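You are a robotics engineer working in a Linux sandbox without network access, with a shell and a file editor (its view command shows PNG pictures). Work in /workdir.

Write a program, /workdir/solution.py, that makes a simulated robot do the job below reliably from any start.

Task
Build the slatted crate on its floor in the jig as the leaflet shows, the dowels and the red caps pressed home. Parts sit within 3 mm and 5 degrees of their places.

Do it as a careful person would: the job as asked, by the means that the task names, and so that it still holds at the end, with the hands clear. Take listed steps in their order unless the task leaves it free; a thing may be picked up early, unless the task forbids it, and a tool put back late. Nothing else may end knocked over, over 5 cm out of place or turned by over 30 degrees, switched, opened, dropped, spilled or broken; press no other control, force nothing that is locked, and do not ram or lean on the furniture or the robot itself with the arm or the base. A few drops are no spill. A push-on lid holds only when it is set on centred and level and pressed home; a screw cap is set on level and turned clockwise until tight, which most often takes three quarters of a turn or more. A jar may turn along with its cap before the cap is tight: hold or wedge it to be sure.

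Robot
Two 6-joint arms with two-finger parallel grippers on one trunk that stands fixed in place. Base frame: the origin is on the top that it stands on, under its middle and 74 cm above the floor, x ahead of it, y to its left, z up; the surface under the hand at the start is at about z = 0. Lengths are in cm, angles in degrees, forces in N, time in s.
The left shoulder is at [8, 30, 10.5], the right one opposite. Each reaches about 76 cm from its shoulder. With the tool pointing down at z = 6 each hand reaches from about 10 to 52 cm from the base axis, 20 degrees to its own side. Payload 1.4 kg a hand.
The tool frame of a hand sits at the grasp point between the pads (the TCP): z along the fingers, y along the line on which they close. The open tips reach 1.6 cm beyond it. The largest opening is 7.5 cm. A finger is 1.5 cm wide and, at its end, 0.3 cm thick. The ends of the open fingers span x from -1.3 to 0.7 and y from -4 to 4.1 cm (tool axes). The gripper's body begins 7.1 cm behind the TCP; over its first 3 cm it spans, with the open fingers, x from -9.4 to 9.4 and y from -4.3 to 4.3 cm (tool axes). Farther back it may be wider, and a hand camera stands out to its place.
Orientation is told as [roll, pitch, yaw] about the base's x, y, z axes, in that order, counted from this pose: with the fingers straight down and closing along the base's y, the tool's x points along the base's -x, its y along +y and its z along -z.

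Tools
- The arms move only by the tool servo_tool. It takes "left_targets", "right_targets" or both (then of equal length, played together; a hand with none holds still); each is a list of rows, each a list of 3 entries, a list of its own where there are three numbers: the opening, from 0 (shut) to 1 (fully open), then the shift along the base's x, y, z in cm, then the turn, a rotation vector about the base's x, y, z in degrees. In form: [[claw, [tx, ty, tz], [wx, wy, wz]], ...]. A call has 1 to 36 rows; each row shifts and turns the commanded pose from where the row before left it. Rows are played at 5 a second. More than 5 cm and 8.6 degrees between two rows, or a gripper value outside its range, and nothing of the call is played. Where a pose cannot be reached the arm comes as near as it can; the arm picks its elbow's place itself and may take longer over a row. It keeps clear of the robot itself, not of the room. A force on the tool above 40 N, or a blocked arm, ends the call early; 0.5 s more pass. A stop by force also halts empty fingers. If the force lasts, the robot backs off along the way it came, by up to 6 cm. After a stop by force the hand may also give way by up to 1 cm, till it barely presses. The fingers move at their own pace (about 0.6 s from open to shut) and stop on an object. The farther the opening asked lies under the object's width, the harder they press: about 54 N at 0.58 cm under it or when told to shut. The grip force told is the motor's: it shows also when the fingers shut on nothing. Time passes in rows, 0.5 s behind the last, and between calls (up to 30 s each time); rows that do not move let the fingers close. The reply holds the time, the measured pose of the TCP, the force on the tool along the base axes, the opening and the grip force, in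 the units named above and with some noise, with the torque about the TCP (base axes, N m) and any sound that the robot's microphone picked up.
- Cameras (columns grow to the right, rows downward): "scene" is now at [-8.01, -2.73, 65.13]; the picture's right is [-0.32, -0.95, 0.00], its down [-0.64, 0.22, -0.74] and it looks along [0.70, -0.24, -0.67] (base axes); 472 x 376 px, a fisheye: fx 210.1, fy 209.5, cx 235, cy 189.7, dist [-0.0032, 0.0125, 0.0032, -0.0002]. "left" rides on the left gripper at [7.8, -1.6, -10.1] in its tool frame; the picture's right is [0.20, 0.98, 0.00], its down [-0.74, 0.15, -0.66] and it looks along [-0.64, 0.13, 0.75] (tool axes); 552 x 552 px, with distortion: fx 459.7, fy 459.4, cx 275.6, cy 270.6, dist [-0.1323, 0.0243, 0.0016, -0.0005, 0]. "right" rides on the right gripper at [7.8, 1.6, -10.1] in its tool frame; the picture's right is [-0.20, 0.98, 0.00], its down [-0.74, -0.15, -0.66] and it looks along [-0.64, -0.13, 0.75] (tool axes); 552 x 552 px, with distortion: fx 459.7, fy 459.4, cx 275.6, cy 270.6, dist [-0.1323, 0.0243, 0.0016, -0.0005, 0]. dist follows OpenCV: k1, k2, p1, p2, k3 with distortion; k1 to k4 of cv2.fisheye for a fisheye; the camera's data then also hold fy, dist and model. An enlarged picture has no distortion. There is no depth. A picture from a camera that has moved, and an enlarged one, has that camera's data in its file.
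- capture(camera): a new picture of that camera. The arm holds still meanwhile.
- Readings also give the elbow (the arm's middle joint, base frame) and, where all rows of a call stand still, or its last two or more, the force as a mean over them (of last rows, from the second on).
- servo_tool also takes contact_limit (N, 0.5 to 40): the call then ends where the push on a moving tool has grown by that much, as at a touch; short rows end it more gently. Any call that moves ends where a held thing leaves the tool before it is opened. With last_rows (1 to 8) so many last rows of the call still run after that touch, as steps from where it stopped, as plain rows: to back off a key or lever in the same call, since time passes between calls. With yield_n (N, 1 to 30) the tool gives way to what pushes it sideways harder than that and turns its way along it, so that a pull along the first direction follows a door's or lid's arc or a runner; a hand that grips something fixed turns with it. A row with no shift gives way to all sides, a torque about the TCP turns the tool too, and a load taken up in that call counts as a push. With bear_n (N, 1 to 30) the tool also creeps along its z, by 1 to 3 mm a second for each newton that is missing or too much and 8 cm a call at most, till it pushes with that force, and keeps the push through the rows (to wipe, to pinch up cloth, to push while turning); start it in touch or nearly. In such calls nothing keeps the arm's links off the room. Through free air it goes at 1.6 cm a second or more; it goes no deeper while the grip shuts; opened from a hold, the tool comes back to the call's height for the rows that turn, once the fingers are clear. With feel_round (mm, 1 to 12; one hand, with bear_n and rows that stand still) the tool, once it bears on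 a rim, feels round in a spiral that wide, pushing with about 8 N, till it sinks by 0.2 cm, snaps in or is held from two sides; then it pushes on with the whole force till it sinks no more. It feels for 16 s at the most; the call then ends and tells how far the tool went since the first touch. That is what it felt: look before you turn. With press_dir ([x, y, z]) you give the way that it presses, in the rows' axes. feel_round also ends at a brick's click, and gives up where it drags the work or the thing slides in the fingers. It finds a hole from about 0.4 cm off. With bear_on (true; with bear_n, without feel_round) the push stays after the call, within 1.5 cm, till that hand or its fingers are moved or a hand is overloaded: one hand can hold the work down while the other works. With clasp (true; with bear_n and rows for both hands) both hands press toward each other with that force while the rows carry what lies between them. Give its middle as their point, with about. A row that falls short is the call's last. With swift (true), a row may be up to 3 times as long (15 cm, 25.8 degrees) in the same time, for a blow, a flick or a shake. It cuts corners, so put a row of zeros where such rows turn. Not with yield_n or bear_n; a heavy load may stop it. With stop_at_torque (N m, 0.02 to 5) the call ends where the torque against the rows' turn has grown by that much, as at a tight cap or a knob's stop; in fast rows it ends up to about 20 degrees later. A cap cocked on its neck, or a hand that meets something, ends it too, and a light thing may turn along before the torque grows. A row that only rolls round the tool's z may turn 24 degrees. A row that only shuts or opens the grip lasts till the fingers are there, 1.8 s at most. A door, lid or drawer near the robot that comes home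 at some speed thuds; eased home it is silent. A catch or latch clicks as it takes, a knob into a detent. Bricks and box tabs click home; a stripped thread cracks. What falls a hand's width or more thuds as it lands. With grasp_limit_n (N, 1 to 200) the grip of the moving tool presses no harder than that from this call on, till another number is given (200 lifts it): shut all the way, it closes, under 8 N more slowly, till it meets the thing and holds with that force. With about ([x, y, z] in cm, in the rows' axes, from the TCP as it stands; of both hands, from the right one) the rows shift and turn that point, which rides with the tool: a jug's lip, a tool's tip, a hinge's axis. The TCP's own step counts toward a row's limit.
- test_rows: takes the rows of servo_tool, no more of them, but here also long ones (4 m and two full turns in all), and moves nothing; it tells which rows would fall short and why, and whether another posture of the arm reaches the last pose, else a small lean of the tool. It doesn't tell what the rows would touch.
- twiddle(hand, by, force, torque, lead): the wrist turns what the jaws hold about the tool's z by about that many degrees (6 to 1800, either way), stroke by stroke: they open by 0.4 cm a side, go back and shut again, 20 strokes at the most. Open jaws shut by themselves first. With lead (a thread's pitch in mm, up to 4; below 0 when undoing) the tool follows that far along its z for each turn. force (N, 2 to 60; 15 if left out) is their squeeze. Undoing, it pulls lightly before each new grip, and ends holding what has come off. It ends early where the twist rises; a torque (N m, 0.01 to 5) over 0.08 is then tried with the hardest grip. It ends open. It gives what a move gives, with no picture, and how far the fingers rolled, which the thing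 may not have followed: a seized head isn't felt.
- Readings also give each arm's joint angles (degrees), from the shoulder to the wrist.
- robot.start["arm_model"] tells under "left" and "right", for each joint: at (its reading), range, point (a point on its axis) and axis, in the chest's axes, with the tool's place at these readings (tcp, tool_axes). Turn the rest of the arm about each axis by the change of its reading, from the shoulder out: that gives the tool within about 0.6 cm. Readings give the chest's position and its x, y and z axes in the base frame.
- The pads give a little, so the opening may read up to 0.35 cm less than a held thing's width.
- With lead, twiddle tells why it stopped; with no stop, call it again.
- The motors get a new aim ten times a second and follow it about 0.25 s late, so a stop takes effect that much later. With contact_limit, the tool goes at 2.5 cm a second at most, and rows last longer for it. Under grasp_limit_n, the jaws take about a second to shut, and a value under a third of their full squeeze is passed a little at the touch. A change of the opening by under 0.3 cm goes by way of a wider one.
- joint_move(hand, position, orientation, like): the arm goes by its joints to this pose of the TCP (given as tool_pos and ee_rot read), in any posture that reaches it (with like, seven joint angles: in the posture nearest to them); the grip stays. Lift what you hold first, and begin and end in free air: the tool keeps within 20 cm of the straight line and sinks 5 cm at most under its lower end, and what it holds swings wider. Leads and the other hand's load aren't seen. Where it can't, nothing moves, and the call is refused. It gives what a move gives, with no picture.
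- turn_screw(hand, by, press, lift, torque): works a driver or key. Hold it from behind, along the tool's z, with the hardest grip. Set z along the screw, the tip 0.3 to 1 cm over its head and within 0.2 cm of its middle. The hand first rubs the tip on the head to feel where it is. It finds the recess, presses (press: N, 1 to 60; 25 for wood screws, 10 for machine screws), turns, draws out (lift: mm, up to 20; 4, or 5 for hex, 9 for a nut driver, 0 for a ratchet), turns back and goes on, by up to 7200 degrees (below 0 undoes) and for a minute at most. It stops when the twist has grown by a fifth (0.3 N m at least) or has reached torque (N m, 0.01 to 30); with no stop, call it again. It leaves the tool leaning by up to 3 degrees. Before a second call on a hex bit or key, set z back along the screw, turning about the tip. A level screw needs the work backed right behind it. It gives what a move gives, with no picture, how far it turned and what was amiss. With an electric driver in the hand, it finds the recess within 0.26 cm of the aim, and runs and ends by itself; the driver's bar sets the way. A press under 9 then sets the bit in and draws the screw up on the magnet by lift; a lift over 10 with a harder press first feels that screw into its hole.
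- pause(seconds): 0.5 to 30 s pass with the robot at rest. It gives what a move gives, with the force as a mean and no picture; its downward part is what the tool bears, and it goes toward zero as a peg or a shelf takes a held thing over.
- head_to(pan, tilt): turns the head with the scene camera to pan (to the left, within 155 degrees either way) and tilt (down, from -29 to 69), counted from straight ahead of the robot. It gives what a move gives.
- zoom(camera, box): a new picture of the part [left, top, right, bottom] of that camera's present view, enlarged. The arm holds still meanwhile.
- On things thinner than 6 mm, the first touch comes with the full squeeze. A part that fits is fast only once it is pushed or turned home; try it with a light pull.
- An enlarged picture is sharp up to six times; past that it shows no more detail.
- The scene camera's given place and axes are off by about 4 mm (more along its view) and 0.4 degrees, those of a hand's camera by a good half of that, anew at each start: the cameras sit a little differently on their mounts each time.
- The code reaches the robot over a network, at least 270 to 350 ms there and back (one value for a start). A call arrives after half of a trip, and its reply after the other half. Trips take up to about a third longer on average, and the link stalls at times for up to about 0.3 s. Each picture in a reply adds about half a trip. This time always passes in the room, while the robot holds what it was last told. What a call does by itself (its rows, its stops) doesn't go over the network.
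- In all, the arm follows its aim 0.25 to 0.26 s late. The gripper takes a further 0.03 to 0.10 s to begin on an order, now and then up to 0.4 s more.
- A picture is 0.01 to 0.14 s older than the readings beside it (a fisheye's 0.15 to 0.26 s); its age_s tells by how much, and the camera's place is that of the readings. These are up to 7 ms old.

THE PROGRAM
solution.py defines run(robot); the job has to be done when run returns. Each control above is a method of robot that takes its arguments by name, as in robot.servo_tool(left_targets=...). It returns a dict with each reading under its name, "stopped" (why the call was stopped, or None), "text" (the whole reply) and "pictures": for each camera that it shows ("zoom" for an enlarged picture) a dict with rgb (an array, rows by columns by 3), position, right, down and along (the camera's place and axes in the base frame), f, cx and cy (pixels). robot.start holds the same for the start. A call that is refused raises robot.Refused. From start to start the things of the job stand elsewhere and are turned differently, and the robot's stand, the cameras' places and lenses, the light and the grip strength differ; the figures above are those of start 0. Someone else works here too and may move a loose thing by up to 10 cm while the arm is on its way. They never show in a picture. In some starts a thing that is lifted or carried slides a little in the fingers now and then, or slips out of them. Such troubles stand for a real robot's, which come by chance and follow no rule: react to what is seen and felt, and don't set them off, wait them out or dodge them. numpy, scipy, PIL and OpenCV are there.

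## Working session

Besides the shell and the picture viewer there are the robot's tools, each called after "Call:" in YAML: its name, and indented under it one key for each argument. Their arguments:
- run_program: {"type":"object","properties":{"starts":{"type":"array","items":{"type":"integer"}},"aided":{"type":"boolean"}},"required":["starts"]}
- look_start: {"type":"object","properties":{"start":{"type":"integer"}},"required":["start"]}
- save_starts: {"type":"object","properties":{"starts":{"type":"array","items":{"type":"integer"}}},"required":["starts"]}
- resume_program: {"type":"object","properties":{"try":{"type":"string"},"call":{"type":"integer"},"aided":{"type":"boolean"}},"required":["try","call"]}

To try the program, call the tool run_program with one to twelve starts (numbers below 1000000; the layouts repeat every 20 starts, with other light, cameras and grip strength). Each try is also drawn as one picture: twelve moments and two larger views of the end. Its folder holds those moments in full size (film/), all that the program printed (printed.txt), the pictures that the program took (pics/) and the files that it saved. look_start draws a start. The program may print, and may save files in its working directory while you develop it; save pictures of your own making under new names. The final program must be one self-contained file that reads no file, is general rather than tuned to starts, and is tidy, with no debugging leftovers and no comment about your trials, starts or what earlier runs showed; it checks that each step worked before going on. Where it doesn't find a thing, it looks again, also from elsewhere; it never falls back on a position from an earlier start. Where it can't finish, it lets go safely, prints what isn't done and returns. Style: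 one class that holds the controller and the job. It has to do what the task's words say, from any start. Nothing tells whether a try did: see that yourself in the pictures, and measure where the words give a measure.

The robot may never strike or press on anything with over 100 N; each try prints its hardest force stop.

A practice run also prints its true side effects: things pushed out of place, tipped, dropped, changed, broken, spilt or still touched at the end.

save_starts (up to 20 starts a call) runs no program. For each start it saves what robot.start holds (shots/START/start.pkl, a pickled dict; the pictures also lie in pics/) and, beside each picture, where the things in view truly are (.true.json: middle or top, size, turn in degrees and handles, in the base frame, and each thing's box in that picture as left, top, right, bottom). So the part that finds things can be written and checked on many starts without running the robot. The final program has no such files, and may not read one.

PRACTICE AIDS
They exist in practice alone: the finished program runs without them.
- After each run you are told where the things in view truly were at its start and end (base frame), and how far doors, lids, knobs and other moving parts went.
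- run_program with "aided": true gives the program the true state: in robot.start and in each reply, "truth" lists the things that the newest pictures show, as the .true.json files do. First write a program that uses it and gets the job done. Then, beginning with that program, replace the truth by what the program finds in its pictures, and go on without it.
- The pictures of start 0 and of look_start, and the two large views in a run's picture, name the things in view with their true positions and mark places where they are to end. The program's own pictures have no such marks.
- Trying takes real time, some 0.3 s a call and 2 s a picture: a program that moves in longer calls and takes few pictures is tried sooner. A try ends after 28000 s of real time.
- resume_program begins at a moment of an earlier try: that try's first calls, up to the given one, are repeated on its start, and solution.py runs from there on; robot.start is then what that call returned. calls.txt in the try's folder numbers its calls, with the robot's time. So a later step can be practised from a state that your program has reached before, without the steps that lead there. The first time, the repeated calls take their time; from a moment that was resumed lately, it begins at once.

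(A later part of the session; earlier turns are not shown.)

```bash
cd /workdir; ls; wc -l src/*; cat mk.py
```

```text
a1.py
a2.py
a3.py
a4.py
a5.py
a6.py
all.py
b1.py
b2.py
b3.py
b4.py
b5.py
b6.py
c1.py
c10.py
c2.py
c3.pkl
c3.py
c4.py
c5.py
c6.py
c7.py
c8.py
c9.py
cal.pkl
cal1.py
cal2.pkl
cal3_006_start1.pkl
cal3_006_start41.pkl
cam.py
dev.py
e.py
kin.py
lib.py
lib2.py
mk.py
pics
runs
shots
solution.py
src
start0
t1.py
tools.py
v
   305 src/a_geo.py
   128 src/b_parts.py
   143 src/c_vis.py
   212 src/d_map.py
    71 src/e_grips.py
   192 src/k_model.py
   188 src/l_move.py
   259 src/m_look.py
   210 src/n_handle.py
   275 src/p_job.py
    73 src/z_dev.py
  2056 total
import sys,glob,base64,zlib
s=''.join(open(f).read() for f in sorted(glob.glob('/workdir/src/[a-w]_*.py')))
if 'final' in sys.argv: s=''.join(l for l in s.splitlines(True) if '#DEV' not in l)
else:
    s+=open('/workdir/src/z_dev.py').read()
    for a in sys.argv[1:]:
        if a.endswith('.pkl'): s=s.replace('RESUME=None','RESUME=%r'%base64.b64encode(zlib.compress(open(a,'rb').read())))
        elif a.isdigit(): s=s.replace('STOP_AFTER=99','STOP_AFTER='+a)
        else: s+=open(a).read()
compile(s,'s','exec'); open('/workdir/solution.py','w').write(s); print(len(s.splitlines()),'lines')
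```

```bash
cd /workdir; cat src/a_geo.py src/b_parts.py
```

```text
"""Builds the slatted crate: four dowels, six layers of slats, four caps.

One Kalman filter holds the errors of the arms and cameras and the poses of all
parts. Each picture corrects it, by fitting the parts' outlines to its edges.
Grasps and paths are planned against that model, and each step is checked by
sight, grip width and sound before the next. Lengths are in cm, angles in radians.
"""
import itertools
import math
from functools import lru_cache
from types import SimpleNamespace as Record

import cv2
import numpy as np
from scipy import ndimage
from scipy.sparse.csgraph import dijkstra
from scipy.spatial import ConvexHull, KDTree
from scipy.spatial.transform import Rotation

DEG = math.pi / 180
EX, EY, EZ = np.eye(3)


# ---------------------------------------------------------------- poses

def pose(R=np.eye(3), p=(0, 0, 0)):
    T = np.eye(4)
    T[:3, :3], T[:3, 3] = R, p
    return T


def turn(vector):
    return cv2.Rodrigues(np.asarray(vector, float))[0]


def turn_vector(R):
    return Rotation.from_matrix(R).as_rotvec()


def hinge(axis, angle, p=(0, 0, 0)):
    """The pose at p, turned about the x, y or z axis (0, 1, 2)."""
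    T, i, j = np.eye(4), (axis + 1) % 3, (axis + 2) % 3
    T[i, i] = T[j, j] = math.cos(angle)
    T[j, i] = math.sin(angle)
    T[i, j], T[:3, 3] = -T[j, i], p
    return T


def inverse(T):
    return pose(T[:3, :3].T, -T[:3, 3] @ T[:3, :3])


def carry(T, points):
    return np.asarray(points, float) @ T[:3, :3].T + T[:3, 3]


def shifted(T, shift):
    return pose(T[:3, :3], T[:3, 3] + shift)


def small(step):
    """The pose for a shift and a turn vector, given as six numbers."""
    return pose(turn(step[3:]), step[:3])


def as_step(T):
    return np.r_[T[:3, 3], turn_vector(T[:3, :3])]


def straight(A, B, shift=1.0, angle=4 * DEG):
    """Poses from A (left out) to B, in steps of at most this shift and angle."""
    step = as_step(inverse(A) @ B)
    count = int(max(size(step[:3]) / shift, size(step[3:]) / angle)) + 1
    return [A @ small(step * (k + 1) / count) for k in range(count)]


def twist_map(T):
    """Takes a small step in the frame T to the same step in T's parent frame."""
    A = np.zeros((6, 6))
    A[:3, :3] = A[3:, 3:] = T[:3, :3]
    A[:3, 3:] = np.cross(T[:3, 3], T[:3, :3].T).T
    return A


def size(vectors):
    return np.linalg.norm(vectors, axis=-1)


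def unit(vectors):
    return vectors / (size(vectors)[..., None] + 1e-12)


def heading(vector):
    return math.atan2(vector[1], vector[0])


def circle(count):
    angles = np.arange(count) * 2 * math.pi / count
    return np.c_[np.cos(angles), np.sin(angles), np.zeros(count)]


# ---------------------------------------------------------------- solids
# A solid is an array [piece, face, 4] of the planes that bound its convex pieces.

FACES = 8


def corners(low, high):
    return np.array(list(itertools.product(*zip(low, high))), float)


def lattice(low, high, spacing):
    axes = [np.linspace(a, b, math.ceil((b - a) / spacing - 1e-6) + 1) for a, b in zip(low, high)]
    return np.stack(np.meshgrid(*axes, indexing="ij"), -1).reshape(-1, 3)


def block(low, high, *cuts):
    """A box, less what lies beyond the cuts (each a point and an outward direction)."""
    planes = [np.r_[-axis, a] for axis, a in zip(np.eye(3), low)]
    planes += [np.r_[axis, -b] for axis, b in zip(np.eye(3), high)]
    planes += [np.r_[out, -np.dot(out, point)] / size(out) for point, out in cuts]
    return np.array([planes + planes[:FACES - len(planes)]])


def column(radius, bottom, top):
    sides = np.c_[circle(6), np.full(6, -radius)]
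    return np.array([np.r_[sides, [[0, 0, -1, bottom], [0, 0, 1, -top]]]])


def placed(solid, T):
    return solid @ inverse(T)


def beyond(solid, points):
    """How far each point lies outside each plane: [piece, face, point]."""
    flat = solid.reshape(-1, 4)
    return (flat[:, :3] @ points.T + flat[:, 3:]).reshape(len(solid), FACES, -1)


def clearance(solid, balls):
    """The least gap between a solid and balls (x, y, z, radius)."""
    if not len(balls):
        return 99.0
    return (beyond(solid, balls[:, :3]).max(1).min(0) - balls[:, 3]).min()


def hidden(solid, eye, points, margin=0.0):
    """Which points the solid, grown by the margin, hides from the eye."""
    at_eye = beyond(solid, eye[None]) - margin
    outside = at_eye.max((1, 2)) > 0
    if not outside.any() or not len(points):
        return np.zeros(len(points), bool)
    at_eye, at_point = at_eye[outside], beyond(solid[outside], points) - margin
    share = at_eye / (at_eye - at_point + 1e-12)
    enter = np.where(at_eye > 0, np.where(at_point > 0, 2, share), 0).max(1)
    leave = np.where((at_eye <= 0) & (at_point > 0), share, 1).min(1)
    return (enter < leave).any(0)


def grown(solid, margin):
    return solid - np.array([0, 0, 0, margin])


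def balls_at(points, radius):
    return np.c_[points, np.broadcast_to(radius, len(points))]


def carry_balls(T, balls):
    return np.c_[carry(T, balls[:, :3]), balls[:, 3]]


# ---------------------------------------------------------------- the arms

SIDE = {"left": 1.0, "right": -1.0}
OTHER = {"left": "right", "right": "left"}
FOOT = {hand: np.array([6.0, 30 * side, 0]) for hand, side in SIDE.items()}
SHOULDER_OUT, SHOULDER_UP = 2.0, 10.5
UPPER_ARM, FOREARM, FOREARM_BEND, WRIST = 26.4, 25.224, 13.76 * DEG, 7.35
FOREARM_END = FOREARM * np.array([-math.sin(FOREARM_BEND), 0, math.cos(FOREARM_BEND)])
TOOL_TIP = np.array([4.4, 0, 16.675])
JOINT_MIN = np.array([-148, -88, 23, -88, 8, -118]) * DEG
JOINT_MAX = np.array([173, 118, 165, 88, 172, 118]) * DEG
STIFFNESS = np.array([250, 370, 370, 11, 9, 6]) * 100.0        # N cm per radian
FRICTION_LAG = np.array([0.1, 0.27, 0.27, 0.37, 0.6, 0.65]) * DEG
FULL_GAP = 7.5
POINT_DOWN = np.diag([-1.0, 1.0, -1.0, 1.0])
CAMERA_MOUNT = {
    "left": small(np.r_[7.82, -1.61, -10.03, np.array([-34.36, -27.95, 74.66]) * DEG]),
    "right": small(np.r_[7.82, 1.61, -10.03, np.array([-29.51, -36.24, 96.78]) * DEG]),
}
LINK_SOLIDS = [
    block((-4, -4.5, -10.5), (5.5, 4.5, 4)),
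    block((-3.3, -3.5, -3), (3.3, 3.5, 29.7)),
    np.r_[block((-9.2, -4.8, -3.5), (3.4, 4.8, 9), ((3.4, 0, 1.5), (1, 0, 1)), ((-9.2, 0, 4), (-1, 0, -1))),
          block((-9, -3.4, 6), (-3, 3.4, 27.5))],
    np.r_[block((-3.2, -3.8, -3.2), (3.2, 3.8, 4.5)), block((-8.3, -3.2, 2), (-2.5, 3.2, 10.4))],
]
PALM_SOLID = np.r_[
    block((-9.7, -4.5, -9.2), (0.8, 4.5, -6.3)),
    placed(column(2.9, -20, -9), pose(p=(-4.4, 0, 0))),
]
FINGER_SOLID = np.r_[
    block((-7.5, 0, -0.5), (0.65, 0.6, 1.65), ((-0.7, 0, 1.65), (-1, 0, 0.89)), ((0, 0.28, 1.65), (0, 1, 0.15))),
    block((-7.5, 0, -6.3), (0.65, 2, -0.5), ((-0.7, 0, 1.65), (-1, 0, 0.89)), ((0, 0.6, -0.5), (0, 1, 0.29))),
    block((-9.8, 0, -6.3), (-4.5, 2, -3.2), ((-5, 0, -3.2), (-0.38, 0, 1))),
]


def link_poses(hand, q):
    """The frames behind each of the six joints, then the tool's."""
    side = SIDE[hand]
    steps = [
        hinge(2, -side * q[0], FOOT[hand] + SHOULDER_UP * EZ),
        hinge(1, q[1], (SHOULDER_OUT, 0, 0)),
        hinge(1, q[2], (0, 0, UPPER_ARM)),
        hinge(1, q[3], FOREARM_END),
        hinge(0, -side * (q[4] - math.pi / 2), (0, 0, WRIST)),
        hinge(2, -side * q[5]),
        pose(p=TOOL_TIP),
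    ]
    return np.array(list(itertools.accumulate(steps, np.matmul)))


def tool_pose(hand, q):
    return link_poses(hand, q)[6]


def joint_twists(hand, links):
    """The step of the tool, in the base frame, per radian of each joint."""
    side = SIDE[hand]
    axes = links[range(6), :3, [2, 1, 1, 1, 0, 2]] * np.array([[-side], [1], [1], [1], [-side], [-side]])
    return np.r_[np.cross(links[:6, :3, 3], axes).T, axes.T]


def levers(hand, links, point):
    """The torque on each joint per newton that pushes down on the point."""
    twists = joint_twists(hand, links)
    return -(twists[2] + twists[3] * point[1] - twists[4] * point[0])


def joints_for(hand, T):
    """The joint angles for a tool pose; None beyond the arm's length."""
    side, R = SIDE[hand], T[:3, :3]
    x, y, z = T[:3, 3] - R @ TOOL_TIP - FOOT[hand]
    swing = math.atan2(y, x)
    R = hinge(2, -swing)[:3, :3] @ R
    pitch = math.atan2(R[0, 2], R[2, 2]) % (2 * math.pi)
    R = hinge(1, -pitch)[:3, :3] @ R
    out = math.hypot(x, y) - SHOULDER_OUT - WRIST * math.sin(pitch)
    up = z - SHOULDER_UP - WRIST * math.cos(pitch)
    cosine = (out * out + up * up - UPPER_ARM ** 2 - FOREARM ** 2) / (2 * UPPER_ARM * FOREARM)
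    if abs(cosine) >= 1:
        return None
    elbow = math.acos(cosine)
    shoulder = math.atan2(out, up) - math.atan2(FOREARM * math.sin(elbow), UPPER_ARM + FOREARM * cosine)
    elbow += FOREARM_BEND
    return np.array([-side * swing, shoulder, elbow, pitch - shoulder - elbow,
                     math.pi / 2 - side * math.atan2(-R[1, 2], R[2, 2]), -side * math.atan2(-R[0, 1], R[0, 0])])


def joint_room(q):
    """The angle that is left to the nearest joint stop."""
    return min((q - JOINT_MIN).min(), (JOINT_MAX - q).min())


def aimed(p, yaw, pitch=0.0, roll=0.0):
    """A tool pose: fingers down, their tips then pitched toward the yaw's heading."""
    return hinge(2, yaw, p) @ hinge(0, roll) @ hinge(1, -pitch) @ POINT_DOWN


@lru_cache(maxsize=None)
def gripper(hand, gap):
    """The hand's solid in the tool frame, and the points of it that can lie lowest."""
    side = -SIDE[hand]
    finger = placed(FINGER_SOLID, pose(p=(0, gap / 2, 0)))
    camera = corners((-1.35, -1.35, -2.7), (1.35, 1.35, 0.05))
    strut = placed(block((1, -0.6, -12.7), (12.5, 0.6, -10.7)), hinge(2, side * 0.137, (-4.4, 0, 0)))
    solid = np.r_[finger, finger * [1, -1, 1, 1], PALM_SOLID, strut,
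                  placed(block(camera[0], camera[-1]), CAMERA_MOUNT[hand])]
    tips = corners((-0.7, -gap / 2 - 0.28, 1.65), (0.65, gap / 2 + 0.28, 1.65))[::2]
    wide = max(4.5, gap / 2 + 2)
    bulges = np.r_[corners((-9.8, -wide, -9.2), (0.8, wide, -5.1)), carry(CAMERA_MOUNT[hand], camera)]
    return Record(solid=solid, tips=tips, bulges=bulges)


def arm_solid(links):
    return np.concatenate([placed(solid, T) for solid, T in zip(LINK_SOLIDS, links)])


def arm_balls(hand, links):
    """Balls that cover an arm: five for its upper arm, then the rest."""
    spans = [(1, (0, 0, 0), (0, 0, 21), 5, 3.7), (2, (0, 0, 0), (-6, 0, 6), 3, 5.5),
             (2, (-6, 0, 10), (-6, 0, 24.5), 5, 4.2), (3, (-6, 0, 7), (0, 0, 7), 3, 4),
             (6, (-4.4, 0, -14), (-4.4, 0, -8), 3, 4), (6, (-7.5, 0, -7), (-1.5, 0, -7), 3, 5.5),
             (6, (-2, 0, -3), (0, 0, 0), 2, 4), (6, (1, 0, -11.5), (8.6, -1.8 * SIDE[hand], -11), 3, 2.3)]
    return np.concatenate([balls_at(carry(links[k], np.linspace(a, b, n)), r) for k, a, b, n, r in spans])


def stand_balls():
    """Balls that cover the arms' base plates and the mast of the scene camera."""
    plates = [lattice((-2.7, -9, 1), (2.7, 9, 1), 1.4) + foot for foot in FOOT.values()]
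    columns = [lattice((0, 0, 3), (0, 0, 7), 2) + foot for foot in FOOT.values()]
    return np.r_[balls_at(np.concatenate(plates + [circle(20) * 4.3 + EZ]), 1.1),
                 balls_at(np.concatenate(columns + [np.linspace((0, 0, 3), (-13, 0, 60), 20)]), 3.6)]


# ---------------------------------------------------------------- the kit
# A bar's frame is in the middle of its slat, x along it. The floor's is between
# its four holes, level with their mouths. Dowels and caps have theirs at the foot.

SLAT_HALF_WIDTH, SLAT_THICK = 1.2, 1.6
DOWEL_LENGTH, DOWEL_RADIUS, DOWEL_DEPTH = 12.4, 0.5, 1.6
CAP_HEIGHT, CAP_RADIUS, CAP_DEPTH = 2.1, 1.2, 1.2
SNAP_TRAVEL = 0.4
FLOOR_TOP, RACK_FOOT, RACK_TOP = 2.8, 0.6, 3.2
DOWEL_TOP = DOWEL_LENGTH - DOWEL_DEPTH
SOCKETS = np.array([[6.0, 10, 0], [6, -10, 0], [-6, 10, 0], [-6, -10, 0]])
LONG_SIDES, SHORT_SIDES = [(0, 1), (2, 3)], [(0, 2), (1, 3)]
EDGE_ROUNDING = np.array([[0.01, 0.01, 0.09], [-0.01, -0.01, -0.01]])
LAYERS = ["long", "short", "green", "short", "long", "handle"]


def edge_marks(a, b, spacing=0.7, inset=0.25):
    """Points along an edge, short of its ends, each with the edge's direction."""
    a, b = np.array(a, float), np.array(b, float)
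    along = unit(b - a)
    count = int(np.clip(size(b - a) / spacing, 4, 22))
    return np.c_[np.linspace(a + inset * along, b - inset * along, count), np.tile(along, (count, 1))]


def box_balls(low, high):
    """Points along a box's edges, and balls that fill it."""
    low, high = np.array(low, float), np.array(high, float)
    points = lattice(low, high, 0.81)
    on_edge = (np.isclose(points, low) | np.isclose(points, high)).sum(1) > 1
    radius = (high - low).min() / 2
    return np.r_[balls_at(points[on_edge], 0.0), balls_at(lattice(low + radius, high - radius, 1.5), radius)]


def box_shape(name, colour, boxes, holes=(), reach=0.0, plain=()):
    """A part made of boxes; holes are (centre, radius, 1 in a top face or -1 in a bottom face)."""
    edges = []
    for low, high in boxes:
        span = np.array([low, high]) + EDGE_ROUNDING
        for axis, first, second in itertools.product(range(3), (0, 1), (0, 1)):
            u, v = (axis + 1) % 3, (axis + 2) % 3
            ends = span.copy()
            ends[:, u], ends[:, v] = span[first, u], span[second, v]
            normals = np.eye(3)[[u, v]] * [[2 * first - 1], [2 * second - 1]]
            edges.append(Record(marks=edge_marks(*ends), normals=normals, widths=(span[1] - span[0])[[v, u]]))
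    boxes = list(boxes) + list(plain)
    return Record(name=name, colour=colour, edges=edges, holes=holes, rings=None, reach=reach,
                  solid=np.concatenate([block(*box) for box in boxes]),
                  hull=np.concatenate([corners(*box) for box in boxes]),
                  balls=np.concatenate([box_balls(*box) for box in boxes]))


def bar_shape(name, colour, reach, extra=(), plain=()):
    half = np.array([reach + 2, SLAT_HALF_WIDTH, SLAT_THICK / 2])
    holes = [(np.array([end * reach, 0, face * half[2]]), 0.54, face) for face in (1, -1) for end in (1, -1)]
    return box_shape(name, colour, [(-half, half), *extra], holes, reach, plain)


def round_shape(name, colour, profile):
    """A turned part, from its radius at each height."""
    rings = np.concatenate([circle(32) * radius + height * EZ for height, radius in profile])
    top, radius = np.max(profile, 0)
    if top > 4 * radius:
        balls = balls_at(lattice((0, 0, 0.4), (0, 0, top - 0.4), 0.4), radius)
    else:
        balls = balls_at(np.r_[rings[::2], rings[::4] * [0.5, 0.5, 1], [[0, 0, 0], [0, 0, top]]], 0.0)
    return Record(name=name, colour=colour, edges=[], holes=(), rings=rings, reach=0.0,
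                  solid=column(radius, 0, top), hull=rings[::4], balls=balls)


BATTENS = [((-8, y - 1.2, -1.6), (8, y + 1.2, 0)) for y in (-10, 10)]
SHAPES = {shape.name: shape for shape in [
    bar_shape("long", "wood", 10.0),
    bar_shape("green", "green", 10.0),
    bar_shape("short", "wood", 6.0),
    bar_shape("handle", "brown", 6.0, [((-4, -0.7, 2.6), (4, 0.7, 3.8))],
              [((-4, -0.7, 0.8), (-2.8, 0.7, 2.6)), ((2.8, -0.7, 0.8), (4, 0.7, 2.6))]),
    round_shape("dowel", "wood", [(0, 0.39), (0.11, DOWEL_RADIUS), (12.29, DOWEL_RADIUS), (DOWEL_LENGTH, 0.39)]),
    round_shape("cap", "red", [(0, CAP_RADIUS), (1.5, CAP_RADIUS), (CAP_HEIGHT, 0.6)]),
    box_shape("floor", "wood", BATTENS, [(socket, 0.52, 1) for socket in SOCKETS],
              plain=[((-8, -12, -2.2), (8, 12, -1.62))]),
]}
JIG_BOXES = [((-10.2, -14.2, -2.8), (10.2, 14.2, -2.25)),
             ((8.2, -8.8, -2.2), (9.8, 8.8, -0.9)), ((-9.8, -8.8, -2.2), (-8.2, 8.8, -0.9)),
             ((-4.5, 12.2, -2.2), (4.5, 13.8, -0.9)), ((-4.5, -13.8, -2.2), (4.5, -12.2, -0.9))]
RACK_BOX, RACK_HOLES = ((-9.6, -1.8, 0), (9.6, 1.8, RACK_TOP)), np.array([-7.5, -2.5, 2.5, 7.5])
FINGER_OUTLINE = [(-1.91, 0, 0), (-0.49, 0, 1.54), (0.62, 0, 1.54), (0.62, 0.28, 1.54), (0.62, 0.55, 0)]


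def finger_outline():
    """The edges of the open fingers that their own camera sees against the room."""
    line = np.array(FINGER_OUTLINE) + FULL_GAP / 2 * EY
    return [edge_marks(a * flip, b * flip, 0.25, 0.08)
            for flip in ([1, 1, 1], [1, -1, 1]) for a, b in zip(line, line[1:])]


def outline(shape, eye, focal):
    """The edges of a part that face the eye (in the part's frame), each as rows of point and direction."""
    if shape.rings is not None:
        return round_outline(shape.rings, eye)
    lines = []
    for edge in shape.edges:
        sight = eye - edge.marks[:, :3]
        pixels = sight @ edge.normals.T * edge.widths * focal / (sight ** 2).sum(1, keepdims=True)
        narrow, wide = pixels.min(1), pixels.max(1)
        lines.append(edge.marks[(wide > 3) & ((narrow < 0) | (narrow > 3.5))])
    for centre, radius, face in shape.holes:
        if unit(eye - centre)[2] * face > 0.3:
            lines.append(np.c_[centre + radius * circle(16), np.cross(EZ, circle(16))])
    return lines


def round_outline(rings, eye):
    sight = unit(rings.mean(0) - eye)
    across = unit(np.cross(sight, EZ + 1e-3 * EX))
    rays = rings - eye
    flat = rays @ np.array([across, np.cross(sight, across)]).T / (rays @ sight)[:, None]
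    rim = rings[ConvexHull(flat).vertices]
    lines, ends = [], []
    for a, b in zip(rim, np.roll(rim, -1, 0)):
        if size(b - a) > 1:
            lines.append(edge_marks(a, b, 0.3, 0.15))
        else:
            ends.append(np.r_[(a + b) / 2, unit(b - a)])
    ends = np.array(ends)
    upper = ends[:, 2] > rings[:, 2].max() / 2
    return lines + [ends[upper], ends[~upper]]
```

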